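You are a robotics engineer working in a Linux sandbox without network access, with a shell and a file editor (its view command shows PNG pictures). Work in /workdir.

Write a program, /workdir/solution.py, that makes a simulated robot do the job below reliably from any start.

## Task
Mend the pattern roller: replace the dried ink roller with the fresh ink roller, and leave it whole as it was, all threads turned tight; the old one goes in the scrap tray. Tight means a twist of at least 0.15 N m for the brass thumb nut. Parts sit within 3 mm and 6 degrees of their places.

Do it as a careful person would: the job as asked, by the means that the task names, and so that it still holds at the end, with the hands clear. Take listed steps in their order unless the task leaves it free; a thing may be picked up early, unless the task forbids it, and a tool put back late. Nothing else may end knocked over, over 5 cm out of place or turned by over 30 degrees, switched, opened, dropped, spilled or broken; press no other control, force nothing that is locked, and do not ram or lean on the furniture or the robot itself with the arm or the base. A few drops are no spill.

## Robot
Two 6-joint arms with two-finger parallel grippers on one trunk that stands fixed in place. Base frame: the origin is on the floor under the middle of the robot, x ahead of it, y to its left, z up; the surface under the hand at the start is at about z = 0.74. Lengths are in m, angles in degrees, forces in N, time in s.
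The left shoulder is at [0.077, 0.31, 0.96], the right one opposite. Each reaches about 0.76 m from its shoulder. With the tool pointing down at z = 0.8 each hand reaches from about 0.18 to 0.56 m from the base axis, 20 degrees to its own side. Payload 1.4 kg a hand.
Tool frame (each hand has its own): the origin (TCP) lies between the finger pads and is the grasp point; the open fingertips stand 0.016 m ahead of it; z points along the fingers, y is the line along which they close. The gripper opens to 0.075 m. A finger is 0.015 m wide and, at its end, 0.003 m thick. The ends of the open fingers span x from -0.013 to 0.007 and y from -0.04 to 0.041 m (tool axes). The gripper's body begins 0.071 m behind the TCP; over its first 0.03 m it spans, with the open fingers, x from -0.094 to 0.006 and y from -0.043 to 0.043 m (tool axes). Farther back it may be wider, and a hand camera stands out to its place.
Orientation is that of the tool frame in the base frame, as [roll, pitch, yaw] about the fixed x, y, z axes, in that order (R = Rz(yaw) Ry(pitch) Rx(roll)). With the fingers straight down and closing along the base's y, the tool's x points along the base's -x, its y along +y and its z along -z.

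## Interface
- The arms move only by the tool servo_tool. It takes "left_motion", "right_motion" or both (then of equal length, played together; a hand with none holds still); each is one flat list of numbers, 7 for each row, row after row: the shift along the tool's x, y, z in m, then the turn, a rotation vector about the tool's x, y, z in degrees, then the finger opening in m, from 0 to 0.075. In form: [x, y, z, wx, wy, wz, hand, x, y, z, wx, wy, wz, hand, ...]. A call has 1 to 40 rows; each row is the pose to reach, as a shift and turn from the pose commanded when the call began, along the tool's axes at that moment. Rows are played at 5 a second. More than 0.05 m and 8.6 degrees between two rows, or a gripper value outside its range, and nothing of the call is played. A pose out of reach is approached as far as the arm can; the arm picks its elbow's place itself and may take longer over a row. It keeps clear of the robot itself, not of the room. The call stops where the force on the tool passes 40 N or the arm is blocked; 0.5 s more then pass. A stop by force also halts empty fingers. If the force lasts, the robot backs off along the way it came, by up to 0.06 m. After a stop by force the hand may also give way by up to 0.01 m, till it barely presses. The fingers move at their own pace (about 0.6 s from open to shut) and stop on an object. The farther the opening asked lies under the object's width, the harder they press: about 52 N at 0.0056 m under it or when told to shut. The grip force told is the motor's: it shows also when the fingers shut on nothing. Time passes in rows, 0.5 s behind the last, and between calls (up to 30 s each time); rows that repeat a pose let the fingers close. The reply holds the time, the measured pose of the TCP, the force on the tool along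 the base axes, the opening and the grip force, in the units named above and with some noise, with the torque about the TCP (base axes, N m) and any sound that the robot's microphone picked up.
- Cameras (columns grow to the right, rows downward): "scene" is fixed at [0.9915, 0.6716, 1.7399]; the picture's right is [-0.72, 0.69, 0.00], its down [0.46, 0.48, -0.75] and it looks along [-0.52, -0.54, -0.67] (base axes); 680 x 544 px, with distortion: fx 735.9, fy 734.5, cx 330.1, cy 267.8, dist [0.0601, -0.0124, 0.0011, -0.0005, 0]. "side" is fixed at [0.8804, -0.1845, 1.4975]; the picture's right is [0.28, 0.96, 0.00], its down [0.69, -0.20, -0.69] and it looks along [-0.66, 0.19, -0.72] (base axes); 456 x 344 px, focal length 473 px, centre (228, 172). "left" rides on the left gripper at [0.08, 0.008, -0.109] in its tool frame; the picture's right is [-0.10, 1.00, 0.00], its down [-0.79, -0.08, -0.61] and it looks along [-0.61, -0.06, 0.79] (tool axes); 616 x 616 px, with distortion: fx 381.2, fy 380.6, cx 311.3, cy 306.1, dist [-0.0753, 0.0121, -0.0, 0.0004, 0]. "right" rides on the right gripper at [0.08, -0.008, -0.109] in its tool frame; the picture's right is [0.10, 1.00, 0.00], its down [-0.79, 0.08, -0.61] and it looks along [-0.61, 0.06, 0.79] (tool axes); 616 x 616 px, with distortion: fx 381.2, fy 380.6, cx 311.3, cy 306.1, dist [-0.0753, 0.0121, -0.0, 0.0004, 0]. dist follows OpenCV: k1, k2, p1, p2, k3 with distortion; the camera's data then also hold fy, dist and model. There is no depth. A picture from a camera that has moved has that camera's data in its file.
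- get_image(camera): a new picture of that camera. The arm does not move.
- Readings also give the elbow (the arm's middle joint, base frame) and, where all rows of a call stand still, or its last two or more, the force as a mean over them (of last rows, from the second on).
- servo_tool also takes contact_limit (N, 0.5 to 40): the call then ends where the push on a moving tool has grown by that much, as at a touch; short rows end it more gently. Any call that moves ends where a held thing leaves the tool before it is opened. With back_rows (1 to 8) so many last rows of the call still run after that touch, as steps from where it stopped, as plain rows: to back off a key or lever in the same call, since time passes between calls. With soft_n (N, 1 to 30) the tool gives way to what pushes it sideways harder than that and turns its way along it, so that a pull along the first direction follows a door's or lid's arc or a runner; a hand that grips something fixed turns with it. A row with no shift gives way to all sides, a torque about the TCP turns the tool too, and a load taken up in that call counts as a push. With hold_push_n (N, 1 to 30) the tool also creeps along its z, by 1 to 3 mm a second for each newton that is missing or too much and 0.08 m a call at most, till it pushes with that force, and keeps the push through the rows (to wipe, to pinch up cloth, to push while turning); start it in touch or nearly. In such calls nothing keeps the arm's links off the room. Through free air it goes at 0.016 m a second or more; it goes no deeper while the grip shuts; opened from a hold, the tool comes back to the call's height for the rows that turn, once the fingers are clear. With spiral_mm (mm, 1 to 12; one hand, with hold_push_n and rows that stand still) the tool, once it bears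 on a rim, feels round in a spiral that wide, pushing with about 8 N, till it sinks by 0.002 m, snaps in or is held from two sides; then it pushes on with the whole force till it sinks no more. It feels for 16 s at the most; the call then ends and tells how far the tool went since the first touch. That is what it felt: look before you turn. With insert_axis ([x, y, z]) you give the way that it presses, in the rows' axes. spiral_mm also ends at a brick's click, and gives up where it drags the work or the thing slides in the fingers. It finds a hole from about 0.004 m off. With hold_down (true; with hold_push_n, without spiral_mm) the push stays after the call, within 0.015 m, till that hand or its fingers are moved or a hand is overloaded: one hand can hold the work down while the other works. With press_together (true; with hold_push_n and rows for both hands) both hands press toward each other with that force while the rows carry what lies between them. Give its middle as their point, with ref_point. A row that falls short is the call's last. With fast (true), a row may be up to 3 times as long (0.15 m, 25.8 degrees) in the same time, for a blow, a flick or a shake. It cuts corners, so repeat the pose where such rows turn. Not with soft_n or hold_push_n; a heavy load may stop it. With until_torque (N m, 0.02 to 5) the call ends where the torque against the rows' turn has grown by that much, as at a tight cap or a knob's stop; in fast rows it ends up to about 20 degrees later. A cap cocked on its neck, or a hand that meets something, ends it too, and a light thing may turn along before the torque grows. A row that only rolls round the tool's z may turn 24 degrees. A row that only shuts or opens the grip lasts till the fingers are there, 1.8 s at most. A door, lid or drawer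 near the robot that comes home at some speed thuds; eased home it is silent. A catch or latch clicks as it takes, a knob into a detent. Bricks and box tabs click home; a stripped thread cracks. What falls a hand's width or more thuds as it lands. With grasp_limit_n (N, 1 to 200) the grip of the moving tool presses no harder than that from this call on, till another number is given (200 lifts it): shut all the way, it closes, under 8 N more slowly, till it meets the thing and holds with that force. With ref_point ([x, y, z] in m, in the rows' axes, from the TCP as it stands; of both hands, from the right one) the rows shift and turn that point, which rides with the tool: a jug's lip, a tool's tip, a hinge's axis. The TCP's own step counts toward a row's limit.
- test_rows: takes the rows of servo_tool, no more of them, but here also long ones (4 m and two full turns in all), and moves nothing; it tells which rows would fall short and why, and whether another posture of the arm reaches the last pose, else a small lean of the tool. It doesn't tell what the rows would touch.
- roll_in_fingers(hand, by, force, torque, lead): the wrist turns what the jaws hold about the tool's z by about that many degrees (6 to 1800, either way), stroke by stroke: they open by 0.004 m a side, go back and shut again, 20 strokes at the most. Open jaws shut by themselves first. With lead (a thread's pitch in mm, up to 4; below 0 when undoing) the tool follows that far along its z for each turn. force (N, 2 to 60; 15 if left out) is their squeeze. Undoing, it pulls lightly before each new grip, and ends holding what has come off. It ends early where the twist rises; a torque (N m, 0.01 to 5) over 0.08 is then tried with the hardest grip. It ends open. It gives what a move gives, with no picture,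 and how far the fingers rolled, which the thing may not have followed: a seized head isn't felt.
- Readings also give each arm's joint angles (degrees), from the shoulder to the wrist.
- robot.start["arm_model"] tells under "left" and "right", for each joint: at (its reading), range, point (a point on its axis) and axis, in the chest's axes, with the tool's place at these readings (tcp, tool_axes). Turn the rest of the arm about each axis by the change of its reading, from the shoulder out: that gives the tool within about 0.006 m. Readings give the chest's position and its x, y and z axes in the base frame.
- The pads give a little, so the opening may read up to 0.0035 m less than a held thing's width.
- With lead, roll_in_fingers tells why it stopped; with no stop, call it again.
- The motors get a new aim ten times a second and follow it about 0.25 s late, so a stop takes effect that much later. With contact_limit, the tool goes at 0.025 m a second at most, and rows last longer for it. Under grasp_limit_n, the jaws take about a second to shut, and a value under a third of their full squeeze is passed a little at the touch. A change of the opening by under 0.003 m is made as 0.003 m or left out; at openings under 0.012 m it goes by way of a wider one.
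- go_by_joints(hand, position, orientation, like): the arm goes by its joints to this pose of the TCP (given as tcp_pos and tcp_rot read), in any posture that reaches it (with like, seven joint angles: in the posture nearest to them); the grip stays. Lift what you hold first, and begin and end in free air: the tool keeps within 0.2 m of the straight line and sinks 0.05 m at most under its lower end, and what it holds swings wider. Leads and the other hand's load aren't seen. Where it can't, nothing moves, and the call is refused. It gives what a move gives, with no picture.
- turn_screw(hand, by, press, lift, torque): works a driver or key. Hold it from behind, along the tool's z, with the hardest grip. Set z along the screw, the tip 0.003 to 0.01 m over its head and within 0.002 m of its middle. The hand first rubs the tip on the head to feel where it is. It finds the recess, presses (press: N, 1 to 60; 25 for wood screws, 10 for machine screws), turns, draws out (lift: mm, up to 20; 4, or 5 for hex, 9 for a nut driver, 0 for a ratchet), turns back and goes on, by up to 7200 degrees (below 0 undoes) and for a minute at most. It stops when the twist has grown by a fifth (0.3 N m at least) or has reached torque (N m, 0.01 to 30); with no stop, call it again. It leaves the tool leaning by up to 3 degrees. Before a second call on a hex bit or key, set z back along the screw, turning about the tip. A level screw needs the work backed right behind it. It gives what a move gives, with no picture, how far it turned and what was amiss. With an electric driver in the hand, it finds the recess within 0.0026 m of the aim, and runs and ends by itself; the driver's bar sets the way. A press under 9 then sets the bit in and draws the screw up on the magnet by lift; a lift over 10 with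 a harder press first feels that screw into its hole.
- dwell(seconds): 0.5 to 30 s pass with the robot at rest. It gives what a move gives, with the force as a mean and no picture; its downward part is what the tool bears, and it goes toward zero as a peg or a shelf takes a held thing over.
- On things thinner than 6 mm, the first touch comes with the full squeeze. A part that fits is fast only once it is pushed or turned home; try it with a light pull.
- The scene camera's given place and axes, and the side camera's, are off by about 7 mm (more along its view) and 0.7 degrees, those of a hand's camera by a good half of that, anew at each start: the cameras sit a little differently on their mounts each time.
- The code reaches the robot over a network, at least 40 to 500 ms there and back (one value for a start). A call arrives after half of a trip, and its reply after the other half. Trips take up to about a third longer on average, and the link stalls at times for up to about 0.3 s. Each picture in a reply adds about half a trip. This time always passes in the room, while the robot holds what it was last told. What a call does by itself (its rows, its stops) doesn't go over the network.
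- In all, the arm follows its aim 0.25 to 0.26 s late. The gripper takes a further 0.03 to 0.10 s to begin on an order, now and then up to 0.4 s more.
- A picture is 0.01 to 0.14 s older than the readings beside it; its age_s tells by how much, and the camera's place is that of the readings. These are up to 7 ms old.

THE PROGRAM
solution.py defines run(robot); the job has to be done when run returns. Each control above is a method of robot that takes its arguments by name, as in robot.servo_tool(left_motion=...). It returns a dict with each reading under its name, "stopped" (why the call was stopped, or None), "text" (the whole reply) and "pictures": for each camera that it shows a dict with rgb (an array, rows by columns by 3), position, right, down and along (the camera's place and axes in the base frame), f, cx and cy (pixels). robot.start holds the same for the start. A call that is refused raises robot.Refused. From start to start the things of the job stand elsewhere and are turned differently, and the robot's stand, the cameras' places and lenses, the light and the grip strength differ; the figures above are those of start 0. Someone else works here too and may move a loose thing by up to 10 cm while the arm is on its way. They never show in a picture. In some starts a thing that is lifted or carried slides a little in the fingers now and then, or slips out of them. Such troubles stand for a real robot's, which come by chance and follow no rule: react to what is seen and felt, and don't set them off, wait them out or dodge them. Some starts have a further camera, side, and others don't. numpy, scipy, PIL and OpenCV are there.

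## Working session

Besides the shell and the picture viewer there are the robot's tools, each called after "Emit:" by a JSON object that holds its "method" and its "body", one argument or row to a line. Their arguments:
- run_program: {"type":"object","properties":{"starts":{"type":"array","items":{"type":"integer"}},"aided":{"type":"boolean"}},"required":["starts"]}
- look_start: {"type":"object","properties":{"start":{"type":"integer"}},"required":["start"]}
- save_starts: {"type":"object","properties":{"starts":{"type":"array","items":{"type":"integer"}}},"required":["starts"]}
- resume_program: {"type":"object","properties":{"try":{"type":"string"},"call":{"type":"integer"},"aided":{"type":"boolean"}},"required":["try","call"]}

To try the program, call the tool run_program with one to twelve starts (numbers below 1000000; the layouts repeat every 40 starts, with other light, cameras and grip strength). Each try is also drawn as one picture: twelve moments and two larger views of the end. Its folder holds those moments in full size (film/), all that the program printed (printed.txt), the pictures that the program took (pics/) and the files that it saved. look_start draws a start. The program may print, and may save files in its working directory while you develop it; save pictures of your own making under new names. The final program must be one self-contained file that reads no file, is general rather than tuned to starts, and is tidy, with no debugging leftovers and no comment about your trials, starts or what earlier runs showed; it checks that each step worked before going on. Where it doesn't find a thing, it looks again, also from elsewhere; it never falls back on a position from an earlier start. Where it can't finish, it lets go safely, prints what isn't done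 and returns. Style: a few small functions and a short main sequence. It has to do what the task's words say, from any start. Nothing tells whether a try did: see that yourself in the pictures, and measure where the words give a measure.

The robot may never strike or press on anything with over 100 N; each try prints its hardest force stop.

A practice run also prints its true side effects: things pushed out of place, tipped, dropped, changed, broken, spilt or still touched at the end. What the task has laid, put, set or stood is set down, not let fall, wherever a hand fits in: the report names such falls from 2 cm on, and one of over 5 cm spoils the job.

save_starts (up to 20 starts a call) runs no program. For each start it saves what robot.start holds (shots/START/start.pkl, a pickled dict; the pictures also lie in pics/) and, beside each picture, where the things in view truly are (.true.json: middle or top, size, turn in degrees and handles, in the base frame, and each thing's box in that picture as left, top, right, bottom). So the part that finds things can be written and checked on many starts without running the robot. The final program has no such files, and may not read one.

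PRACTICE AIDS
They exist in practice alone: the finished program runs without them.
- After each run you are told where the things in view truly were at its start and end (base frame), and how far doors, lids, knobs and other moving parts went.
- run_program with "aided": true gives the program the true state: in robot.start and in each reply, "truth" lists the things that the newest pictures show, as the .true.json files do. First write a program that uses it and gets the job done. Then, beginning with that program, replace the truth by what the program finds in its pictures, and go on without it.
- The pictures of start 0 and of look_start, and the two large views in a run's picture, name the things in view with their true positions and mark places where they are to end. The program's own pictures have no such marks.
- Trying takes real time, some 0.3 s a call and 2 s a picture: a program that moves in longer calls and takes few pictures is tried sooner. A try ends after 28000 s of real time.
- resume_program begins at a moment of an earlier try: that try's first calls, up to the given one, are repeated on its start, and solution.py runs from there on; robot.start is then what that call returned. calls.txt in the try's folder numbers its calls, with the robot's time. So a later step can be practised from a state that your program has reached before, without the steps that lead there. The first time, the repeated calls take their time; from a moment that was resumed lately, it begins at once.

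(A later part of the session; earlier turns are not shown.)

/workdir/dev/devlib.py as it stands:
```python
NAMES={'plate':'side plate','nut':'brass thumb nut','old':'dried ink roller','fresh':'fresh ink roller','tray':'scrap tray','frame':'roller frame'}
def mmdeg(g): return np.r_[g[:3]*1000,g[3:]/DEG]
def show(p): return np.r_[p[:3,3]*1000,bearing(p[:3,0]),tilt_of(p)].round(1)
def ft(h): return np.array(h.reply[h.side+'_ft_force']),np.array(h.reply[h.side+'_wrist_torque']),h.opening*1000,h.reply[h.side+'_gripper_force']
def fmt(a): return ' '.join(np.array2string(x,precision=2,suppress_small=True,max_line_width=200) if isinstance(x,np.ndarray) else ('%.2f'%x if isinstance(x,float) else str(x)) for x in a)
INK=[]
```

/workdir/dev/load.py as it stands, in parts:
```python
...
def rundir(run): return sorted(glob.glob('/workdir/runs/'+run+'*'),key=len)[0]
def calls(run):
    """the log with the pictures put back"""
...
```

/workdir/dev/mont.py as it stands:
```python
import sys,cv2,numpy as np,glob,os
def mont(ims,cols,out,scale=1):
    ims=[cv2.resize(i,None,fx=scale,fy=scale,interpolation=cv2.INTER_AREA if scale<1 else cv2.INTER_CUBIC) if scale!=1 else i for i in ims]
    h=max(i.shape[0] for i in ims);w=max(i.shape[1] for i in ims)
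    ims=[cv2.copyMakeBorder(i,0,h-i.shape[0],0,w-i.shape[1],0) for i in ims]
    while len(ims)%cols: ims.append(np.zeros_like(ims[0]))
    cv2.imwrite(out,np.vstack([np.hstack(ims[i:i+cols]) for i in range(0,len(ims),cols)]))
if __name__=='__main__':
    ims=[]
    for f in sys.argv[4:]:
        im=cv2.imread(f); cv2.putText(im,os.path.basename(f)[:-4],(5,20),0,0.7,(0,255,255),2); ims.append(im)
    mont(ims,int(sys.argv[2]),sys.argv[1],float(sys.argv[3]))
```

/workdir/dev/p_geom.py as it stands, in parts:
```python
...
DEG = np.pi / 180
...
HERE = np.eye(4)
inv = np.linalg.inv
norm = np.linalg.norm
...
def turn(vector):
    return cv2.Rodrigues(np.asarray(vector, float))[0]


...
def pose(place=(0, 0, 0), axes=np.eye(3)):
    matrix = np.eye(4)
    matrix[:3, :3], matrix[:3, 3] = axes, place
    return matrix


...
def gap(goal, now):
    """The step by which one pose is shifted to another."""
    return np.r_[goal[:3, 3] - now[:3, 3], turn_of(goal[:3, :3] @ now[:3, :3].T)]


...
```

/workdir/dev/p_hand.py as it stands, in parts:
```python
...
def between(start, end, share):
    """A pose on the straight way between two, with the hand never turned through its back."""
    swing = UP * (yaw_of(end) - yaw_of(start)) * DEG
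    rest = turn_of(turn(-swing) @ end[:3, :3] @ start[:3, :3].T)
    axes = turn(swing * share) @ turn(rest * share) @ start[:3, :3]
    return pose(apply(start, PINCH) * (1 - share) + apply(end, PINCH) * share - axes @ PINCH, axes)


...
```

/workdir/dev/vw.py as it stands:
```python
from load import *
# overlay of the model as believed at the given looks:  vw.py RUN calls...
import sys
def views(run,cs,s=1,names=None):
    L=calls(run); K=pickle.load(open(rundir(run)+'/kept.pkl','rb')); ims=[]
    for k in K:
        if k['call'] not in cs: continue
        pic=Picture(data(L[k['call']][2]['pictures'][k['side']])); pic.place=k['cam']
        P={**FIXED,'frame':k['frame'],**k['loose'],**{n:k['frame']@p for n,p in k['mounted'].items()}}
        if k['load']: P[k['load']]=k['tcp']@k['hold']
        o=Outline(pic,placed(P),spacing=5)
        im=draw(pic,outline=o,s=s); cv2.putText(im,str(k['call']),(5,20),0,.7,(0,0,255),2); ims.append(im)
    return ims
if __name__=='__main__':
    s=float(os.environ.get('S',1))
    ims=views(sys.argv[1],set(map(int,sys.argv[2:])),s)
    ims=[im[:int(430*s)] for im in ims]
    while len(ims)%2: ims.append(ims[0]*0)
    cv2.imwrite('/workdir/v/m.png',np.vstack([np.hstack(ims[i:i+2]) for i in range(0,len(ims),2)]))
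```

```bash
cd /workdir/runs; for s in 13; do echo == $s; grep  "SOUND\|SLIP\|plan\|seated nut\|spot nut\|lowered\|down\|BLIND\|short\|hold\|lifted\|gripped" 025_start$s/notes.txt | sed 's/the commanded pose now lies[^"]*//; s/the force on the tool changed by as much as was asked/touch/' | cut -c1-215 | head -50; done;  for s in 2; do echo == $s; grep  "SOUND\|SLIP\|plan\|seated nut\|spot nut\|lowered\|down\|BLIND\|hold" 025_start$s/notes.txt | cut -c1-150 | head -70; done
```

```text
== 13
119 251s    seated nut 0.94 [ 0.22 -0.12  2.26  0.01 -0.02  0.  ] z 52.56 T(0,-44,53 115/0) T(0,-48,26 -90/0)
120 251s plan nut left [ 80.  -46.    3.6   0.   42.   90. ] put -70.00 42.00 [ -50. -110.    5.    0.    0.] (-20,)
129 270s gripped nut [2.8 0.1 3.1] [ 0.43  0.06 -0.05] 22.90 21.40
130 270s hold nut [-0.46 -4.94 -3.75]
131 270s    lifted? [0. 0. 0.] T(0,-44,55 108/5) T(0,-48,26 -90/0)
133 272s    lifted? [ 0.    0.22 -4.27] T(0,-44,55 108/5) T(0,-48,26 -90/0)
135 274s    lifted? [ 0.    2.86 -7.  ] T(0,-44,58 108/5) T(0,-48,26 -90/0)
137 276s    lifted? [ 0.    6.4  -7.11] T(0,-44,61 108/5) T(0,-48,26 -90/0)
140 281s    short ['row 9 (row 9: joint 4 at its end (1 is at the shoulder); short by 0.003 m and 7.0 degrees)'] [-5.5  0.3 -0.6] [-0.23 -0.82 -0.04] 22.90 21.20
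142 283s    short ['stopped in row 1 (left hand): the force on the tool passed its limit at 40 N (the readings are from after the stop); the commanded pose is now the mea'] [-22.2   4.5  -1.6] [-0.01  0.01  0.  ] 22
143 283s BLIND left [-0.34 -1.43 -1.16 -1.17  3.56 -0.57] pinch [ 26.53 -66.4   76.65] frame [ 0.8  -1.8  -0.24]
144 285s    short ['stopped in row 3 (left hand): the force on the tool passed its limit at 40 N (the readings are from after the stop); the commanded pose is now the mea'] [-2.4  0.5 -3.2] [-0.05  0.05  0.01] 22.50
145 288s    short ["stopped in row 6 (left hand): touch; "] [-17.9   3.7  -4.9] [-0.13  0.12  0.01] 22.50 25.00
145 288s down [ 18.6 -68.1  61.2 161.8  20.2] 52.10 T(1,-60,59 85/25)
146 289s    short ['stopped in row 4 (left hand): the force on the tool passed its limit at 40 N (the readings are from after the stop); the commanded pose is now the mea'] [ 1.1  0.3 -2. ] [-0.07  0.1   0.05] 22.50
146 289s down [ 12.1 -66.6  51.7 161.4  19. ] 42.70 T(-1,-60,57 85/26)
147 291s    short ["stopped in row 4 (left hand): touch; "] [ 5.6 -0.6 -0.9] [-0.02  0.    0.02] 22.50 25.20
147 291s down [ 10.6 -66.1  49.7 161.   19. ] 40.70 T(-1,-61,57 85/26)
149 294s    short ['stopped in row 6 (left hand): the force on the tool passed its limit at 40 N (the readings are from after the stop); the commanded pose is now the mea'] [ 3.7 -1.3 -0.8] [ 0.02 -0.01 -0.03] 33.40
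150 294s    seated nut 0 [0. 0. 0. 0. 0. 0.] z 50.30 T(3,-60,47 87/0) T(0,-49,26 -90/0)
153 298s    short ['stopped in row 3 (left hand): the force on the tool passed its limit at 40 N (the readings are from after the stop); the commanded pose is now the mea'] [-2.8  0.6 -2.8] [-0.05  0.03  0.01] 33.40
157 310s    seated nut 0 [0. 0. 0. 0. 0. 0.] z 50.30 T(4,-59,47 76/0) T(-1,-49,26 -90/0)
157 310s    spot nut 0.87 [  3.8 -59.3  47.  -27.5   0. ] T(4,-59,47 76/0)
158 310s plan nut left [-70.   15.    3.6   0.   15.    0. ] put -90.00 15.00 [  0.1 -45.1  53.3   0.5   0. ] (42,)
167 328s gripped nut [ 0.2 -0.3  0.6] [ 0.04  0.01 -0.02] 22.80 26.80
168 328s hold nut [ 0.54 -2.06 -3.82]
169 328s    lifted? [0. 0. 0.] T(4,-59,48 73/2) T(-1,-49,26 -90/0)
171 330s    lifted? [ 0.    2.03 -0.08] T(4,-59,50 73/2) T(-1,-49,26 -90/0)
173 332s    lifted? [0.   5.3  0.06] T(4,-59,53 73/2) T(-1,-49,26 -90/0)
183 348s    short ["stopped in row 5 (left hand): touch; "] [-2.8  0.7 -0.4] [-0.02 -0.01  0.02] 22.80 25.90
184 348s lowered [ 1.12 -0.2   2.39] [ 1.12 -0.2   2.39] [-2.8  0.7 -0.4] [-0.02 -0.01  0.02] 22.80 25.90 T(-1,-44,56 53/0) T(-1,-49,26 -90/0)
185 350s    short ["stopped in row 7 (left hand): touch; "] [ 1.3 -1.7  2.9] [0.01 0.03 0.02] 22.80 25.80
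186 350s lowered [ 1.22 -0.16 -0.79] [ 1.22 -0.16 -0.79] [ 1.3 -1.7  2.9] [0.01 0.03 0.02] 22.80 25.80 T(-1,-45,53 53/0) T(-1,-49,26 -90/0)
189 354s    seated nut 1.00 [ 0.58 -0.2   2.55  0.26  0.05  0.  ] z 52.85 T(-1,-45,53 53/0) T(-1,-49,26 -90/0)
279 558s    short ['stopped in row 22 (left hand): the torque grew by the amount asked; the commanded pose is now the measured one'] [ 3.9 -1.6  1.8] [-0.04  0.02 -0.06] 22.30 26.10
282 562s    seated nut 0.88 [ 0.64 -0.14 -3.1   0.13  0.02 -0.  ] z 47.20 T(-1,-44,47 48/0) T(-1,-48,26 -90/0)
309 602s    seated nut 0.81 [ 0.33 -0.41 -2.91 -0.02  0.07 -0.  ] z 47.39 T(-1,-44,47 37/0) T(-1,-48,26 -91/0)
== 2
114 232s    seated nut 0.94 [ 0.4  -0.21  3.35 -0.09  0.12 -0.  ] z 53.65 T(1,-44,53 119/0) T(1,-48,26 -89/0)
115 232s plan nut left [-130.   -46.     3.6    0.    42.    90. ] put -70.00 42.00 [ -50. -110.    5.    0.    0.] (-22,)
127 261s hold nut [ 0.14  1.04 -5.4 ]
139 281s down [ -50.2 -109.1   11.6 -153.3   81.9] -0.71 T(-49,-107,12 -161/87)
143 285s plan nut right [109.36  29.     7.     0.   -28.    33.  ] put 110.00 28.00 [ -50. -110.    5.    0.    0.] (26,)
156 312s hold nut [ 0.69 -1.78 -1.68]
162 323s down [ -50.6 -110.1    9.6  -69.2   33.9] 0.52 T(-50,-110,10 -147/148)
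172 337s    spot nut 0.88 [ -42.1 -103.5   11.9 -174.1   90. ] T(-51,-106,5 -144/180)
174 343s    spot nut 0.64 [ -52.6 -106.4    6.  -175.3    9.7] T(-51,-106,5 -144/180)
175 343s plan nut left [ 4.71 15.    7.    0.    5.29  0.  ] put 10.00 5.29 [ -50. -110.    5.    0.    0.] (46,)
185 365s hold nut [-1.84 -0.03 -4.79]
191 373s down [ -48.8 -110.3    5.2   11.9    0.3] 0.17 T(-47,-109,5 -140/180)
195 377s plan nut right [-10.   15.    3.6   0.   15.    0. ] put -10.00 15.00 [  0.6 -44.1  53.3   0.7   0. ] (43,)
199 394s plan nut left [-30.   15.    3.6   0.   15.    0. ] put -30.00 15.00 [  0.6 -44.1  53.3   0.7   0. ] (43,)
211 414s hold nut [-0.57  0.69 -4.42]
224 435s lowered [-0.87  0.91 -6.28] [-0.87  0.91 -6.28] [-1.1  1.1  0.8] [ 0.01  0.06 -0.01] 22.40 21.50 T(1,-44,47 -139/179) T(1,-48,26 -89/0)
227 439s    seated nut 0.72 [ 0.47  0.5  -4.13  0.03  0.05  0.  ] z 46.17 T(1,-44,47 -139/180) T(1,-48,26 -89/0)
228 439s plan nut left [-140.   -46.     3.6    0.    42.    90. ] put -70.00 42.00 [ -50. -110.    5.    0.    0.] (-19,)
240 462s hold nut [-1.36 -0.2  -4.78]
249 474s SLIP nut T(-25,-80,5 -101/180)
252 478s    seated nut 0 [0. 0. 0. 0. 0. 0.] z 50.30 T(-25,-80,5 -101/180) T(1,-48,26 -89/0)
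255 489s    seated nut 0 [0. 0. 0. 0. 0. 0.] z 50.30 T(-25,-80,5 -101/180) T(1,-48,26 -89/0)
257 489s    spot nut 0.93 [-27.5 -77.5   5.1  79.9   1.2] T(-25,-80,5 -101/180)
260 501s    seated nut 0 [0. 0. 0. 0. 0. 0.] z 50.30 T(-25,-80,5 -101/180) T(1,-48,26 -89/0)
260 501s    spot nut 0.65 [-25.7 -80.9   5.   82.9   0. ] T(-25,-80,5 -101/180)
261 501s plan nut left [-10.   36.    3.6   0.   36.    0. ] put -50.00 36.00 [  0.7 -43.6  53.3   0.8   0. ] (27,)
272 519s hold nut [ 3.09 -0.38 -5.57]
289 543s lowered [ 3.34 -2.04  4.19] [ 3.34 -2.04  4.19] [ 0.5 -0.1  0.9] [0. 0. 0.] 22.10 25.10 T(6,-49,58 -155/175) T(1,-48,26 -89/0)
291 546s lowered [ 7.75 -5.63  2.53] [ 7.75 -5.63  2.53] [ 0.4 -0.7  3.4] [-0.03  0.    0.03] 22.10 25.10 T(10,-52,54 -153/155) T(1,-48,26 -89/0)
293 548s lowered [10.44 -6.49 -3.03] [10.44 -6.49 -3.03] [-0.1 -0.7  5.5] [-0.05 -0.06  0.01] 22.10 25.00 T(13,-54,49 -155/164) T(1,-48,26 -89/0)
296 553s    seated nut 0.12 [ 0.04  0.04  2.33 -0.02 -0.02  0.  ] z 52.63 T(12,-53,47 -157/180) T(1,-48,26 -89/0)
297 553s plan nut left [-30.   15.    3.6   0.   15.    0. ] put -30.00 15.00 [ -0.6 -43.7  53.3   0.4   0. ] (43,)
311 573s hold nut [-1.11  0.92 -6.59]
326 591s lowered [-0.3   0.18 -5.36] [-0.3   0.18 -5.36] [-0.6  0.7  0.4] [0.04 0.06 0.01] 22.80 21.60 T(1,-44,49 -157/180) T(1,-48,26 -89/0)
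329 595s    seated nut 0.68 [ 0.17 -0.01 -3.77  0.08  0.16 -0.  ] z 46.53 T(1,-44,47 -157/180) T(1,-48,26 -89/0)
367 664s    seated nut 0.81 [ 0.96  0.22 -4.33 -0.    0.03 -0.  ] z 45.97 T(1,-44,47 25/180) T(0,-48,26 -90/0)
514 845s    seated nut 0.75 [ 0.8   0.55 -5.15 -0.18 -0.01 -0.  ] z 45.15 T(1,-44,47 33/180) T(1,-48,26 -90/0)
515 845s plan nut left [-130.   -46.     3.6    0.    42.    90. ] put -70.00 42.00 [ -50. -110.    5.    0.    0.] (-19,)
525 864s hold nut [-0.58  0.44 -2.59]
538 885s down [ -48.9 -108.3   11.1 -144.2   70.8] -1.49 T(-49,-105,12 28/92)
542 889s plan nut right [107.68  36.     7.     0.   -28.    45.46] put 110.00 28.00 [ -50. -110.    5.    0.    0.] (15,)
547 910s plan nut right [107.68  36.     7.     0.   -28.    45.46] put 110.00 28.00 [ -50. -110.    5.    0.    0.] (11,)
550 925s plan nut right [-72.32 -28.     7.     0.    36.    45.46] put -30.00 36.00 [ -50. -110.    5.    0.    0.] (9,)
553 938s plan nut right [107.68  36.     7.     0.   -28.    45.46] put 110.00 28.00 [ -50. -110.    5.    0.    0.] (7,)
556 953s plan nut left [-72.32  15.     7.     0.    15.    90.  ] put -70.00 15.00 [ -50. -110.    5.    0.    0.] (5,)
560 964s    replan [-0.16 -0.01 -0.72 -0.    0.    1.85] 19.46 7.00 33.86
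561 964s plan nut right [109.52  22.     7.     0.   -28.    40.  ] put 110.00 28.00 [ -50. -110.    5.    0.    0.] (25,)
566 985s plan nut right [109.52  29.     7.     0.   -28.    33.  ] put 110.00 28.00 [ -50. -110.    5.    0.    0.] (24,)
569 1000s plan nut right [109.52  15.     7.     0.   -28.    47.  ] put 110.00 28.00 [ -50. -110.    5.    0.    0.] (23,)
572 1014s plan nut right [109.52  22.     7.     0.   -28.    40.  ] put 110.00 28.00 [ -50. -110.    5.    0.    0.] (21,)
575 1029s plan nut right [109.52  29.     7.     0.   -28.    33.  ] put 110.00 28.00 [ -50. -110.    5.    0.    0.] (20,)
578 1044s plan nut right [109.52  15.     7.     0.   -28.    47.  ] put 110.00 28.00 [ -50. -110.    5.    0.    0.] (19,)
581 1058s plan nut right [109.52  22.     7.     0.   -28.    40.  ] put 110.00 28.00 [ -50. -110.    5.    0.    0.] (17,)
584 1073s plan nut right [109.52  29.     7.     0.   -28.    33.  ] put 110.00 28.00 [ -50. -110.    5.    0.    0.] (16,)
587 1088s plan nut right [-70.48 -15.     7.     0.    36.    39.  ] put -30.00 36.00 [ -50. -110.    5.    0.    0.] (16,)
```

```bash
cd /workdir/runs; sed -n '/^120 /,/^147 /p' 025_start13/notes.txt | grep -v "   fit" | cut -c1-210; echo; sed -n '/^542 /,/^556 /p' 025_start2/notes.txt | grep -v "   fit" | cut -c1-210; cd ../dev; S=0.75 python3 vw.py 025_start13 126 131 137 143
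```

```text
120 251s    track fresh 0 [-55.8 -48.5  12.7  69.4   0. ] T(-56,-48,13 66/0)
120 251s    track tray 0.67 [ -75.6 -217.9   12.     0.9    0. ] T(-75,-216,12 -90/0)
120 251s plan nut left [ 80.  -46.    3.6   0.   42.   90. ] put -70.00 42.00 [ -50. -110.    5.    0.    0.] (-20,)
123 259s look left [-1.75 -3.1  -1.2  -1.01  3.33 -0.9 ] pinch [  6.01 -52.8  100.91] frame [-0.23  0.83  0.51]
125 263s look left [-1.4  -3.53  0.63 -1.19  3.3  -0.89] pinch [ -0.22 -44.44  77.36] frame [-0.04  0.84  0.37]
127 266s look left [ 0.   -2.73 -0.77 -1.25  3.99 -0.72] pinch [  1.01 -43.86  58.37] frame [0.9  0.5  0.81]
129 270s gripped nut [2.8 0.1 3.1] [ 0.43  0.06 -0.05] 22.90 21.40
130 270s look left [ 0.18 -1.15 -1.11 -1.3   3.97 -0.5 ] pinch [  1.07 -41.55  56.31] frame [ 0.8  -1.8  -0.24]
130 270s hold nut [-0.46 -4.94 -3.75]
131 270s    load nut 0.58 0.93 67 [-4.03  0.05  1.58 -0.01 14.98  0.01] tilt 14.98
131 270s look left [ 0.06 -1.53 -0.43 -1.17  3.78 -0.59] pinch [  0.96 -41.91  56.98] frame [ 0.7  -1.67 -0.5 ]
131 270s    lifted? [0. 0. 0.] T(0,-44,55 108/5) T(0,-48,26 -90/0)
133 272s    load nut 0.82 0.97 76 [-0.74 -0.12  0.88  0.05  2.42  0.03] tilt 17.26
133 272s look left [-0.34 -1.66 -0.84 -1.15  3.59 -0.65] pinch [  0.61 -42.05  58.16] frame [ 0.69 -1.68 -0.97]
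133 272s    lifted? [ 0.    0.22 -4.27] T(0,-44,55 108/5) T(0,-48,26 -90/0)
135 274s    load nut 0.97 0.94 76 [-0.09  0.02  0.11 -0.01 -0.23 -0.02] tilt 17.00
135 274s look left [-0.59 -1.34 -1.15 -1.11  3.51 -0.52] pinch [  0.58 -42.02  60.95] frame [ 0.73 -1.66 -1.2 ]
135 274s    lifted? [ 0.    2.86 -7.  ] T(0,-44,58 108/5) T(0,-48,26 -90/0)
137 276s    load nut 0.94 0.94 74 [ 0.13 -0.11 -0.05  0.09  0.21  0.03] tilt 17.14
137 276s look left [-0.34 -1.43 -1.16 -1.17  3.56 -0.57] pinch [  0.61 -41.91  64.35] frame [ 0.73 -1.64 -1.15]
137 276s    lifted? [ 0.    6.4  -7.11] T(0,-44,61 108/5) T(0,-48,26 -90/0)
140 281s    short ['row 9 (row 9: joint 4 at its end (1 is at the shoulder); short by 0.003 m and 7.0 degrees)'] [-5.5  0.3 -0.6] [-0.23 -0.82 -0.04] 22.90 21.20
142 283s    short ['stopped in row 1 (left hand): the force on the tool passed its limit at 40 N (the readings are from after the stop); the commanded pose is now the mea'] [-22.2   4.5  -1.6] [-0.01  0.01  0. 
143 283s    load nut 0.43 1.00 71 [  4.44   0.25  -1.31  -0.11 -31.07  -0.07] tilt 22.33
143 283s BLIND left [-0.34 -1.43 -1.16 -1.17  3.56 -0.57] pinch [ 26.53 -66.4   76.65] frame [ 0.8  -1.8  -0.24]
144 285s    short ['stopped in row 3 (left hand): the force on the tool passed its limit at 40 N (the readings are from after the stop); the commanded pose is now the mea'] [-2.4  0.5 -3.2] [-0.05  0.05  0.01] 
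145 288s    short ["stopped in row 6 (left hand): the force on the tool changed by as much as was asked; the commanded pose now lies on the row's line, as far along as th"] [-17.9   3.7  -4.9] [-0.13  0.12  0.0
145 288s down [ 18.6 -68.1  61.2 161.8  20.2] 52.10 T(1,-60,59 85/25)
146 289s    short ['stopped in row 4 (left hand): the force on the tool passed its limit at 40 N (the readings are from after the stop); the commanded pose is now the mea'] [ 1.1  0.3 -2. ] [-0.07  0.1   0.05] 
146 289s down [ 12.1 -66.6  51.7 161.4  19. ] 42.70 T(-1,-60,57 85/26)
147 291s    short ["stopped in row 4 (left hand): the force on the tool changed by as much as was asked; the commanded pose now lies on the row's line, as far along as th"] [ 5.6 -0.6 -0.9] [-0.02  0.    0.02] 

542 889s    track fresh 0.98 [  7.2 104.9  12.7  55.8   0. ] T(7,105,13 -89/0)
542 889s    track tray 1.00 [ -77.5 -217.9   12.    -0.3    0. ] T(-75,-216,12 -90/0)
542 889s plan nut right [107.68  36.     7.     0.   -28.    45.46] put 110.00 28.00 [ -50. -110.    5.    0.    0.] (15,)
547 910s    track fresh 1.00 [  7.2 104.8  12.7  64.2   0. ] T(7,105,13 -89/0)
547 910s    track tray 1.00 [ -77.5 -218.    12.    -0.3    0. ] T(-75,-216,12 -90/0)
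547 910s plan nut right [107.68  36.     7.     0.   -28.    45.46] put 110.00 28.00 [ -50. -110.    5.    0.    0.] (11,)
550 925s    track fresh 1.00 [  7.2 104.8  12.7  61.8   0. ] T(7,105,13 -89/0)
550 925s    track tray 1.00 [ -77.4 -218.    12.    -0.3    0. ] T(-75,-216,12 -90/0)
550 925s plan nut right [-72.32 -28.     7.     0.    36.    45.46] put -30.00 36.00 [ -50. -110.    5.    0.    0.] (9,)
553 938s    track fresh 0.98 [  7.2 104.8  12.7  64.6   0. ] T(7,105,13 -89/0)
553 938s    track tray 1.00 [ -77.5 -217.9   12.    -0.3    0. ] T(-75,-216,12 -90/0)
553 938s plan nut right [107.68  36.     7.     0.   -28.    45.46] put 110.00 28.00 [ -50. -110.    5.    0.    0.] (7,)
```

View /workdir/v/m.png

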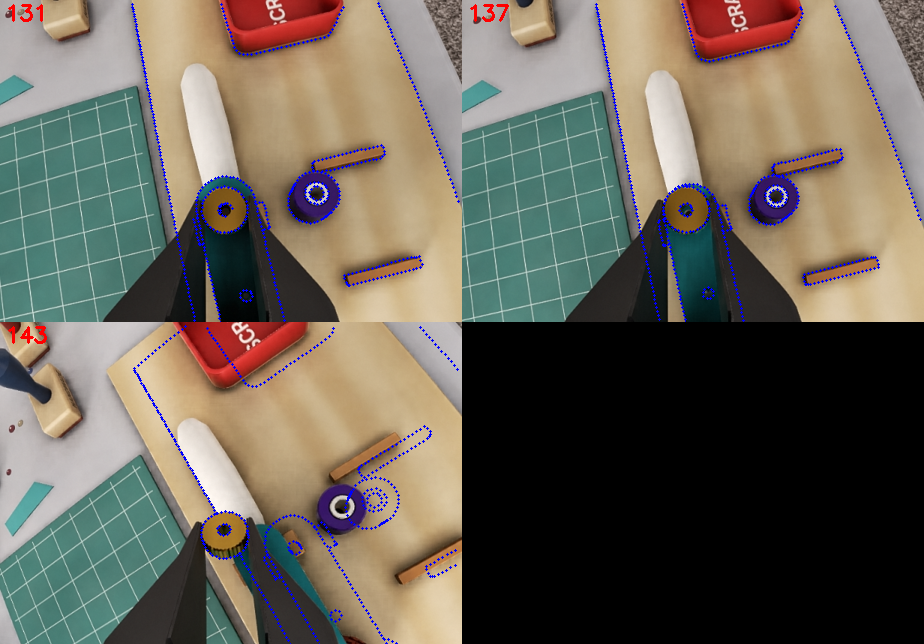

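```bash
cd /workdir/runs; ls 025_start13/film; cd ../dev; python3 - <<'E'
from load import *
L=calls('025_start13'); print(L[0][2]['arm_model']['left']['range'])
for c in range(126,150):
    n,kw,r=L[c]
    if n=='servo_tool': print(c,r['clock'],len(kw['left_motion'])//7,r['left_tcp_pos'],r['left_tcp_rot'],r['left_joint angles'],r['left_ft_force'],r['left_wrist_torque'])
L=calls('025_start2')
for c in range(541,551):
    n,kw,r=L[c]
    if n=='servo_tool':
        s='left' if 'left_motion' in kw else 'right'; print(c,r['clock'],s,len(kw[s+'_motion'])//7,r[s+'_tcp_pos'],r[s+'_tcp_rot'],r[s+'_joint angles'],r[s+'_ft_force'],r['stopped'],[k for k in r if 'left' not in k and 'right' not in k])
E
```

```text
00_0s.png
01_23s.png
02_51s.png
03_94s.png
04_122s.png
05_157s.png
06_198s.png
07_248s.png
08_295s.png
09_410s.png
10_511s.png
11_611s.png
[[-148.0, 173.0], [-88.0, 118.0], [0.0, 0.0], [2.0, 175.0], [-88.0, 88.0], [2.0, 178.0], [-118.0, 118.0]]
126 266.3 10 [0.5152, 0.0576, 0.8154] [-175.7, -44.6, -102.2] [11.4, 61.0, 0.0, 69.1, 44.7, 45.5, 93.0] [-2.3, 0.4, 2.7] [0.07, 0.01, -0.01]
128 268.1 4 [0.5158, 0.0577, 0.8142] [-176.0, -44.4, -102.2] [11.4, 61.5, 0.0, 68.1, 45.5, 45.7, 92.8] [-1.7, 0.3, 1.8] [0.07, 0.05, 0.02]
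129 270.5 5 [0.5151, 0.0583, 0.8137] [-176.0, -44.4, -102.2] [11.3, 61.4, 0.0, 68.4, 45.4, 45.7, 92.7] [2.8, 0.1, 3.1] [0.43, 0.06, -0.05]
132 272.7 4 [0.5151, 0.0583, 0.8153] [-175.7, -44.4, -102.4] [11.3, 61.2, 0.0, 68.7, 45.3, 45.7, 92.7] [0.0, -0.1, 0.1] [0.05, -0.02, 0.02]
134 274.5 4 [0.5153, 0.058, 0.8184] [-175.6, -44.4, -102.6] [11.4, 60.7, 0.0, 68.7, 45.5, 45.7, 92.7] [3.1, -0.8, -1.4] [-0.03, 0.02, -0.01]
136 276.3 4 [0.5151, 0.0582, 0.8218] [-175.8, -44.4, -102.4] [11.4, 60.4, 0.0, 68.5, 46.3, 45.7, 92.7] [-0.2, -0.5, -1.6] [-0.04, -0.02, 0.05]
138 277.9 3 [0.5155, 0.058, 0.8288] [-175.6, -44.3, -102.5] [11.4, 59.7, 0.0, 68.2, 47.1, 45.7, 92.7] [0.9, 0.1, -1.2] [-0.09, 0.0, -0.01]
139 279.0 2 [0.5146, 0.0577, 0.8454] [-175.5, -44.3, -102.7] [11.4, 57.6, 0.0, 68.1, 49.2, 45.7, 92.7] [1.4, -0.8, -0.9] [0.0, -0.03, -0.03]
140 281.5 36 [0.5451, 0.0392, 0.848] [-163.8, -29.8, -126.9] [15.0, 78.0, 0.0, 20.4, 76.0, 56.8, 74.1] [-5.5, 0.3, -0.6] [-0.23, -0.82, -0.04]
141 282.5 1 [0.5588, 0.0283, 0.8617] [-156.0, -31.1, -131.4] [14.9, 77.1, 0.0, 21.4, 70.2, 52.9, 74.1] [-19.2, 6.3, 7.7] [-0.18, -1.03, -0.23]
142 283.8 40 [0.5408, 0.0332, 0.8344] [-161.4, -37.5, -128.0] [14.2, 78.0, 0.0, 27.7, 69.9, 49.0, 74.1] [-22.2, 4.5, -1.6] [-0.01, 0.01, 0.0]
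144 285.8 31 [0.5291, 0.0359, 0.813] [-165.8, -38.9, -126.2] [14.2, 80.7, 0.0, 27.0, 72.2, 49.0, 73.1] [-2.4, 0.5, -3.2] [-0.05, 0.05, 0.01]
145 288.0 40 [0.5331, 0.0342, 0.8232] [-161.5, -39.8, -129.6] [13.9, 80.0, 0.0, 27.2, 70.9, 46.7, 71.8] [-17.9, 3.7, -4.9] [-0.13, 0.12, 0.01]
146 289.4 40 [0.527, 0.0355, 0.8138] [-164.0, -40.2, -128.3] [14.0, 81.1, 0.0, 27.1, 72.2, 47.2, 71.4] [1.1, 0.3, -2.0] [-0.07, 0.1, 0.05]
147 291.1 40 [0.5256, 0.036, 0.8118] [-164.3, -40.2, -128.5] [14.0, 81.3, 0.0, 27.1, 72.4, 47.3, 71.0] [5.6, -0.6, -0.9] [-0.02, 0.0, 0.02]
148 292.6 3 [0.5278, 0.0344, 0.815] [-162.8, -39.5, -129.5] [14.1, 80.3, 0.0, 28.3, 71.0, 47.4, 71.0] [4.2, 0.0, 0.2] [0.08, -0.05, -0.1]
149 294.3 9 [0.5291, 0.0347, 0.8281] [-162.2, -39.3, -129.9] [14.1, 79.1, 0.0, 27.7, 72.2, 47.4, 71.0] [3.7, -1.3, -0.8] [0.02, -0.01, -0.03]
543 893.4 left 1 [0.3688, 0.0038, 0.8118] [-175.7, 42.6, 113.1] [37.0, 25.9, 0.0, 121.5, -4.1, 66.3, -23.7] [-0.6, 0.7, -0.7] None ['stopped', 'text', 'clock', 'chest position', 'chest axes', 'truth', 'pictures']
544 898.5 left 23 [0.2445, 0.4079, 0.969] [-178.1, -2.2, -180.0] [-25.8, -1.6, 0.0, 109.1, 75.3, 89.3, -25.7] [-1.6, -1.1, -1.3] None ['stopped', 'text', 'clock', 'chest position', 'chest axes', 'truth', 'pictures']
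545 904.4 right 26 [0.361, -0.0173, 0.8213] [177.8, 35.4, -77.1] [35.0, 31.9, 0.0, 102.8, 32.7, 56.6, -64.7] [-2.3, -1.7, 0.0] None ['stopped', 'text', 'clock', 'chest position', 'chest axes', 'truth', 'pictures']
546 910.6 right 28 [0.2309, -0.3805, 1.0156] [-178.9, -1.3, 177.2] [-20.0, -7.8, 0.0, 104.0, 84.8, 91.4, -17.2] [1.3, 0.2, -0.7] None ['stopped', 'text', 'clock', 'chest position', 'chest axes', 'truth', 'pictures']
548 919.6 right 26 [0.3621, -0.0188, 0.8216] [177.8, 35.1, -77.1] [34.9, 31.9, 0.0, 102.6, 33.0, 56.8, -64.9] [-1.6, -1.0, 1.2] None ['stopped', 'text', 'clock', 'chest position', 'chest axes', 'truth', 'pictures']
549 925.9 right 28 [0.2302, -0.381, 1.0169] [-179.1, -1.3, 177.0] [-20.3, -7.9, 0.0, 103.7, 85.1, 91.2, -17.3] [-0.3, -0.1, -0.5] None ['stopped', 'text', 'clock', 'chest position', 'chest axes', 'truth', 'pictures']
```

```bash
cd /workdir/dev; python3 - <<'E'
from load import *
def track(run,side,thr=12,show_=True):
    L=calls(run) if 0 else pickle.load(open(rundir(run)+'/log.pkl','rb'))
    K=pickle.load(open(rundir(run)+'/kept.pkl','rb')); i=int(side=='right'); out=[]
    for k in K:
        r=[l[2] for l in L[:k['call']] if l[0] in('servo_tool','start')][-1]
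        d=(k['hands'][i]['sent'][:3,3]-r[side+'_tcp_pos'])*1000; out.append((k['call'],d))
    return L,out
L,o=track('025_start2','right')
print([(c,d.round().tolist()) for c,d in o if 140<c<215][::2])
for c in range(160,176):
    n,kw,r=L[c]
    if n=='servo_tool':
        s='left' if 'left_motion' in kw else 'right'; print(c,r['clock'],s,len(kw[s+'_motion'])//7,np.array(kw[s+'_motion'][-7:-4])*1000,r[s+'_tcp_pos'],r[s+'_tcp_rot'],r[s+'_joint angles'],r['stopped'],{k:v for k,v in r.items() if 'left' not in k and 'right' not in k and k not in('stopped', 'text', 'clock', 'chest position', 'chest axes', 'truth', 'pictures')})
mx=[]
for d in sorted(glob.glob('/workdir/runs/02[2345]_*')):
    n=os.path.basename(d); mx.append((n,[int(max(norm(x) for c,x in track(n,s)[1])) for s in('left','right')]))
print(mx)
E
```

```text
[(142, [0.0, 1.0, 0.0]), (150, [1.0, 1.0, -0.0]), (156, [2.0, -0.0, 1.0]), (165, [1.0, 0.0, 2.0]), (174, [9.0, 10.0, -8.0]), (180, [8.0, 2.0, -45.0]), (185, [8.0, 2.0, -45.0]), (194, [8.0, 2.0, -45.0]), (204, [6.0, 1.0, -45.0]), (211, [6.0, 1.0, -45.0])]
161 321.6 right 9 [-12.03   8.55  24.71] [0.3536, 0.0074, 0.7706] [-177.9, -23.8, -72.4] [57.9, 66.9, 0.0, 57.2, 70.3, 109.3, -47.6] None {}
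162 323.9 right 12 [-5.65  0.47 12.8 ] [0.3538, 0.0065, 0.7633] [-177.8, -24.1, -72.4] [57.9, 67.7, 0.0, 57.4, 69.4, 109.6, -47.6] stopped in row 8 (right hand): the force on the tool changed by as much as was asked; the commanded pose now lies on the row's line, as far along as the tool got {}
163 325.1 right 3 [-0.  0. -0.] [0.3534, 0.0066, 0.7634] [-177.9, -24.1, -72.3] [58.0, 67.7, 0.0, 57.2, 69.5, 109.6, -47.6] None {}
164 327.5 right 9 [ 14.14  -1.18 -32.  ] [0.353, 0.0062, 0.7958] [-178.0, -24.0, -72.6] [57.9, 64.3, 0.0, 56.3, 73.9, 109.4, -47.4] None {}
167 329.0 right 1 [  4.99   1.08 -11.46] [0.3512, 0.0062, 0.8081] [-178.0, -24.1, -72.4] [58.2, 62.9, 0.0, 56.2, 75.5, 109.4, -47.4] None {}
168 331.0 right 29 [ 40.53 -16.71 -85.79] [0.367, 0.0222, 0.8167] [-175.6, -15.6, -89.9] [54.3, 68.6, 0.0, 39.5, 82.2, 102.6, -35.2] None {}
169 332.1 right 1 [ 0.26 -0.07 -0.93] [0.3666, 0.0212, 0.8175] [-175.7, -15.7, -90.2] [54.2, 68.3, 0.0, 39.8, 82.2, 102.6, -35.0] None {}
170 337.7 right 25 [429.91 136.44 -44.74] [0.2196, -0.3847, 1.012] [-179.8, -2.7, 177.0] [-22.3, -8.5, 0.0, 105.7, 85.3, 91.1, -19.3] None {}
173 343.9 right 21 [-139.78  389.81   94.28] [0.3751, -0.0024, 0.9123] [-178.0, -0.4, 175.8] [39.8, 49.2, 0.0, 50.2, 82.3, 91.1, 44.0] None {}
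[('022_start45', [2, 3]), ('022_start47', [7, 6]), ('022_start52', [4, 4]), ('022_start54', [4, 2]), ('022_start56', [6, 5]), ('022_start57', [4, 5]), ('022_start59', [7, 4]), ('022_start61', [3, 2]), ('023_start60', [3, 2]), ('023_start62', [4, 3]), ('023_start65', [5, 7]), ('023_start66', [4, 4]), ('023_start68', [3, 1]), ('023_start72', [3, 3]), ('023_start73', [5, 6]), ('023_start74', [4, 2]), ('023_start77', [4, 4]), ('023_start78', [3, 4]), ('023_start79', [4, 4]), ('023_start98', [32, 4]), ('024_start80', [5, 5]), ('024_start82', [6, 5]), ('024_start83', [4, 7]), ('024_start85', [4, 34]), ('024_start87', [41, 8]), ('024_start90', [4, 9]), ('025_start0', [13, 11]), ('025_start13', [6, 2]), ('025_start2', [13, 46]), ('025_start22', [8, 3]), ('025_start5', [17, 3]), ('025_start6', [7, 4])]
```

```bash
cd /workdir/dev; cat > t49.py <<'E'
from load import *
import sys
L=pickle.load(open(rundir('025_start2')+'/log.pkl','rb')); print(L[168][2]['text'][:900]); print(L[168][2].keys())
for run,side in(('023_start98','left'),('024_start85','right'),('024_start87','left'),('025_start5','left'),('025_start0','left'),('025_start0','right')):
    L=pickle.load(open(rundir(run)+'/log.pkl','rb')); K=pickle.load(open(rundir(run)+'/kept.pkl','rb')); i=int(side=='right'); prev=0
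    for k in K:
        r=[l[2] for l in L[:k['call']] if l[0] in('servo_tool','start')][-1]
        d=(k['hands'][i]['sent'][:3,3]-r[side+'_tcp_pos'])*1000
        if norm(d)>10:
            print(run,side,prev,k['call'],d)
            for c in range(prev,k['call']):
                n,kw,r=L[c]
                if n=='servo_tool' and side+'_motion' in kw: print('   ',c,len(kw[side+'_motion'])//7,r[side+'_tcp_pos'],r[side+'_joint angles'],r['text'].split('\n')[0][:200])
            break
        prev=k['call']
E
python3 t49.py
```

```text
clock: 331.0
left_tcp_pos: [0.244, 0.4097, 0.9677]
left_tcp_rot: [-178.3, -2.0, 179.6]
left_ft_force: [-0.3, 0.3, 0.3]
left_wrist_torque: [0.02, 0.01, -0.01]
left_opening: 0.0337
left_gripper_force: 0.0
left_joint angles: [-26.0, -1.8, 0.0, 109.6, 74.8, 89.4, -26.4]
left_elbow: [0.071, 0.3049, 1.224]
right_tcp_pos: [0.367, 0.0222, 0.8167]
right_tcp_rot: [-175.6, -15.6, -89.9]
right_ft_force: [-2.7, -6.3, -1.1]
right_wrist_torque: [0.35, -0.26, 0.01]
right_opening: 0.0333
right_gripper_force: 0.1
right_joint angles: [54.3, 68.6, 0.0, 39.5, 82.2, 102.6, -35.2]
right_elbow: [0.2148, -0.084, 1.0571]
right hand out of reach, approached as far as the arm can: row 7 (row 7: joint 4 at its end (1 is at the shoulder); short by 0.003 m and 3.0 degrees)
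right joints allow a turn about the tool's z of: [0.0, -80.0]
chest position: [-0.0001, -0.0001, 0.9603]
chest axes: [[1.0, 0.0, 0.0], [0.0, 1.0, 0
dict_keys(['stopped', 'text', 'clock', 'left_tcp_pos', 'left_tcp_rot', 'left_ft_force', 'left_wrist_torque', 'left_opening', 'left_gripper_force', 'left_joint angles', 'left_elbow', 'right_tcp_pos', 'right_tcp_rot', 'right_ft_force', 'right_wrist_torque', 'right_opening', 'right_gripper_force', 'right_joint angles', 'right_elbow', 'right hand out of reach, approached as far as the arm can', "right joints allow a turn about the tool's z of", 'chest position', 'chest axes', 'truth', 'pictures'])
023_start98 left 241 243 [-17.24   1.7   -7.95]
    242 12 [0.3805, 0.0489, 0.8244] [39.0, 31.4, 0.0, 100.0, 35.7, 80.9, -49.5] clock: 449.7
024_start85 right 482 484 [-10.33 -11.55  -0.05]
    483 16 [0.4251, 0.1674, 0.8153] [47.1, 59.5, 0.0, 58.8, 28.3, 63.5, -36.3] clock: 825.7
024_start87 left 236 239 [ 12.52  -5.43 -37.49]
    237 36 [0.4793, 0.016, 0.8891] [33.7, 67.6, 0.0, 19.4, 82.6, 91.6, 11.5] clock: 436.4
    238 22 [0.2258, 0.3875, 1.011] [-20.7, -8.4, 0.0, 105.6, 84.1, 92.0, -23.5] clock: 441.4
025_start5 left 115 121 [ 8.72 -6.38 -2.49]
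    117 1 [0.4211, 0.098, 0.8483] [29.3, 33.0, 0.0, 91.0, 53.2, 105.1, 91.8] clock: 238.3
    118 40 [0.4307, 0.0957, 0.8514] [26.9, 62.0, 0.0, 42.6, 84.9, 87.4, 8.9] clock: 242.7
    119 19 [0.2309, 0.3874, 0.991] [-22.5, -8.9, 0.0, 110.3, 78.2, 90.2, -19.8] clock: 247.1
    120 31 [0.4109, 0.102, 0.8598] [49.6, 53.5, 0.0, 74.6, 73.2, 131.6, -59.4] clock: 253.9
025_start0 left 208 214 [ -2.17  -4.2  -12.75]
    209 4 [0.4806, -0.0356, 0.8112] [22.4, 73.8, 0.0, 44.8, 62.8, 44.1, 94.3] clock: 382.6
    210 4 [0.4806, -0.036, 0.8107] [22.4, 73.8, 0.0, 44.8, 62.7, 44.0, 94.5] clock: 383.9
    211 4 [0.4805, -0.036, 0.8111] [22.4, 73.1, 0.0, 46.4, 61.2, 43.6, 94.8] clock: 385.3
    212 4 [0.4806, -0.0367, 0.8104] [22.4, 73.8, 0.0, 45.3, 62.1, 43.5, 94.9] clock: 386.7
    213 5 [0.4775, -0.0359, 0.8103] [22.5, 73.5, 0.0, 46.0, 62.8, 43.4, 95.7] clock: 389.2
025_start0 right 156 162 [ -2.49   2.82 -10.8 ]
    157 4 [0.4152, -0.1124, 0.7763] [34.8, 60.7, 0.0, 64.4, 67.5, 98.2, -34.6] clock: 298.2
    158 4 [0.4159, -0.1128, 0.7757] [34.7, 60.7, 0.0, 64.4, 67.3, 98.4, -34.5] clock: 299.6
    159 4 [0.4162, -0.1131, 0.7752] [34.7, 60.6, 0.0, 64.8, 66.9, 98.4, -34.5] clock: 300.9
    160 4 [0.4164, -0.113, 0.7748] [34.7, 60.8, 0.0, 64.4, 67.2, 98.4, -34.5] clock: 302.3
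    161 5 [0.4214, -0.1136, 0.7741] [34.6, 60.8, 0.0, 64.4, 66.2, 99.5, -34.3] clock: 304.4
```

```bash
cd /workdir/dev; cat > t50.py <<'E'
from load import *
import re
def P(r,s): return pose(r[s+'_tcp_pos'],Rotation.from_euler('xyz',r[s+'_tcp_rot'],degrees=True).as_matrix())
def rows(kw,s): return [pose(v[:3],turn(v[3:6]*DEG)) for v in np.reshape(kw[s+'_motion'],(-1,7))]
for d in sorted(glob.glob('/workdir/runs/02[012345]_*')):
    if not os.path.exists(d+'/log.pkl'): continue
    L=pickle.load(open(d+'/log.pkl','rb'))
    for s in('left','right'):
        C=[(c,kw,r) for c,(n,kw,r) in enumerate(L) if n=='servo_tool' and s+'_motion' in kw and isinstance(r,dict)]
        for i,(c,kw,r) in enumerate(C):
            k=[v for key,v in r.items() if 'out of reach' in key]
            if not k or i<1 or r['stopped']: continue
            # commanded pose after the call, inferred from the next clean calls
            T=HERE; est=None
            for c2,kw2,r2 in C[i+1:i+5]:
                if r2['stopped'] or any('out of reach' in key for key in r2): break
                T=T@rows(kw2,s)[-1]
                if norm(T[:3,3])>.03: est=P(r2,s)@inv(T); e2=(P(r2,s),T); break
            if est is None: continue
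            R=rows(kw,s); n=int(re.findall(r'\d+',k[0])[0]); before=P(C[i-1][2],s)
            f=lambda cand: '%4.1fmm/%4.1f'%(norm(gap(cand@e2[1],e2[0])[:3])*1000,norm(gap(cand@e2[1],e2[0])[3:])/DEG)
            print(os.path.basename(d),s,c,'row',n,'of',len(R),'read',f(P(r,s)),'| row-1',f(before@([HERE]+R)[n-1]),'row',f(before@R[n-1]),'last',f(before@R[-1]),'len %d'%(norm(e2[1][:3,3])*1000),k[0][k[0].index(':'):][:32],k[0][-25:])
E
python3 t50.py
```

```text
024_start80 left 310 row 15 of 40 read  4.0mm/ 0.6 | row-1 23.7mm/ 3.9 row 18.6mm/ 2.9 last 674.1mm/131.5 len 378 : joint 4 at its end (1 is at th  0.002 m and 3.0 degrees)
024_start80 right 326 row 10 of 24 read  4.0mm/ 0.6 | row-1 22.5mm/ 2.8 row 38.6mm/ 4.6 last 414.1mm/64.0 len 532 : the arm can't take that pose f  0.001 m and 5.0 degrees)
024_start80 right 582 row 12 of 29 read  1.8mm/ 0.5 | row-1 23.3mm/ 4.0 row 18.7mm/ 3.1 last 369.0mm/63.3 len 366 : joint 4 at its end (1 is at th  0.004 m and 4.0 degrees)
024_start87 left 237 row 16 of 36 read 39.9mm/ 5.0 | row-1 29.0mm/ 3.9 row 24.3mm/ 3.5 last 519.6mm/78.5 len 446 : joint 4 at its end (1 is at th  0.002 m and 4.0 degrees)
025_start0 left 229 row 6 of 35 read  5.5mm/ 1.4 | row-1 13.9mm/ 2.1 row 40.1mm/ 6.0 last 664.0mm/145.5 len 516 : joint 4 at its end (1 is at th  0.003 m and 6.0 degrees)
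025_start0 right 268 row 12 of 29 read  1.0mm/ 0.3 | row-1  3.9mm/ 0.6 row 40.5mm/ 7.0 last 373.1mm/67.1 len 353 : joint 4 at its end (1 is at th  0.006 m and 7.0 degrees)
025_start2 left 117 row 18 of 40 read  4.3mm/ 0.4 | row-1 14.0mm/ 1.7 row 39.4mm/ 5.8 last 657.3mm/115.5 len 409 : joint 4 at its end (1 is at th  0.002 m and 6.0 degrees)
025_start2 right 168 row 7 of 29 read 46.7mm/ 5.8 | row-1 17.3mm/ 2.5 row 16.9mm/ 2.7 last 611.6mm/95.4 len 453 : joint 4 at its end (1 is at th  0.003 m and 3.0 degrees)
025_start5 left 118 row 19 of 40 read 18.7mm/ 2.9 | row-1 14.2mm/ 2.2 row 34.6mm/ 5.5 last 518.8mm/102.7 len 370 : joint 4 at its end (1 is at th  0.001 m and 5.0 degrees)
025_start5 right 230 row 6 of 31 read  2.8mm/ 0.4 | row-1  2.4mm/ 0.3 row 27.9mm/ 4.4 last 453.6mm/123.7 len 537 : the arm can't take that pose f  0.002 m and 4.0 degrees)
025_start6 left 164 row 5 of 24 read  1.9mm/ 0.7 | row-1  3.9mm/ 0.4 row 14.9mm/ 4.5 last 286.8mm/82.1 len 498 : the arm can't take that pose f  0.003 m and 5.0 degrees)
025_start6 left 185 row 7 of 36 read  1.5mm/ 0.2 | row-1  8.1mm/ 1.6 row 37.0mm/ 6.0 last 656.6mm/150.3 len 497 : the arm can't take that pose f  0.003 m and 5.0 degrees)
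025_start6 right 228 row 10 of 40 read  1.5mm/ 0.6 | row-1  6.9mm/ 0.7 row 36.8mm/ 5.6 last 834.1mm/169.2 len 434 : joint 4 at its end (1 is at th  0.004 m and 5.0 degrees)
```

```bash
cd /workdir/dev; cat > t51.py <<'E'
from load import *
def P(r,s): return pose(r[s+'_tcp_pos'],Rotation.from_euler('xyz',r[s+'_tcp_rot'],degrees=True).as_matrix())
def rows(kw,s): return [pose(v[:3],turn(v[3:6]*DEG)) for v in np.reshape(kw[s+'_motion'],(-1,7))]
G=[]
for d in sorted(glob.glob('/workdir/runs/02[23]_*')):
    L=pickle.load(open(d+'/log.pkl','rb'))
    for s in('left','right'):
        sent=P(L[0][2],s)
        for c,(n,kw,r) in enumerate(L):
            if n!='servo_tool' or s+'_motion' not in kw: continue
            path=[sent]+[sent@x for x in rows(kw,s)]; rd=P(r,s)
            if r['stopped'] and "row's line" in r['stopped']:
                sent=min([between(a,b,t) for a,b in zip(path,path[1:]) for t in np.linspace(0,1,9)],key=lambda p:norm(gap(p,rd)[:3]))
            elif r['stopped'] or any('out of reach' in k for k in r): sent=rd
            else:
                sent=path[-1]; g=gap(sent,rd); G.append((norm(g[:3])*1000,norm(g[3:])/DEG,os.path.basename(d),c))
a=np.array([g[:2] for g in G]); print(len(a),np.percentile(a,[50,90,99,99.9,100],axis=0).T)
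print([(round(g[0]),g[2][-2:],g[3]) for g in sorted(G)[-25:]])
E
python3 t51.py
```

```text
5937 [[ 1.75  4.25 16.32 29.57 30.71]
 [ 0.45  0.85  6.4   6.94  7.22]]
[(27, '98', 320), (27, '98', 326), (27, '98', 329), (28, '98', 319), (28, '98', 284), (29, '98', 306), (29, '98', 285), (29, '98', 305), (29, '98', 299), (29, '98', 292), (29, '98', 313), (29, '98', 278), (29, '98', 298), (29, '98', 312), (29, '98', 291), (29, '98', 271), (29, '98', 277), (30, '98', 328), (30, '98', 265), (30, '98', 269), (30, '98', 267), (30, '98', 260), (30, '98', 263), (31, '98', 321), (31, '98', 261)]
```

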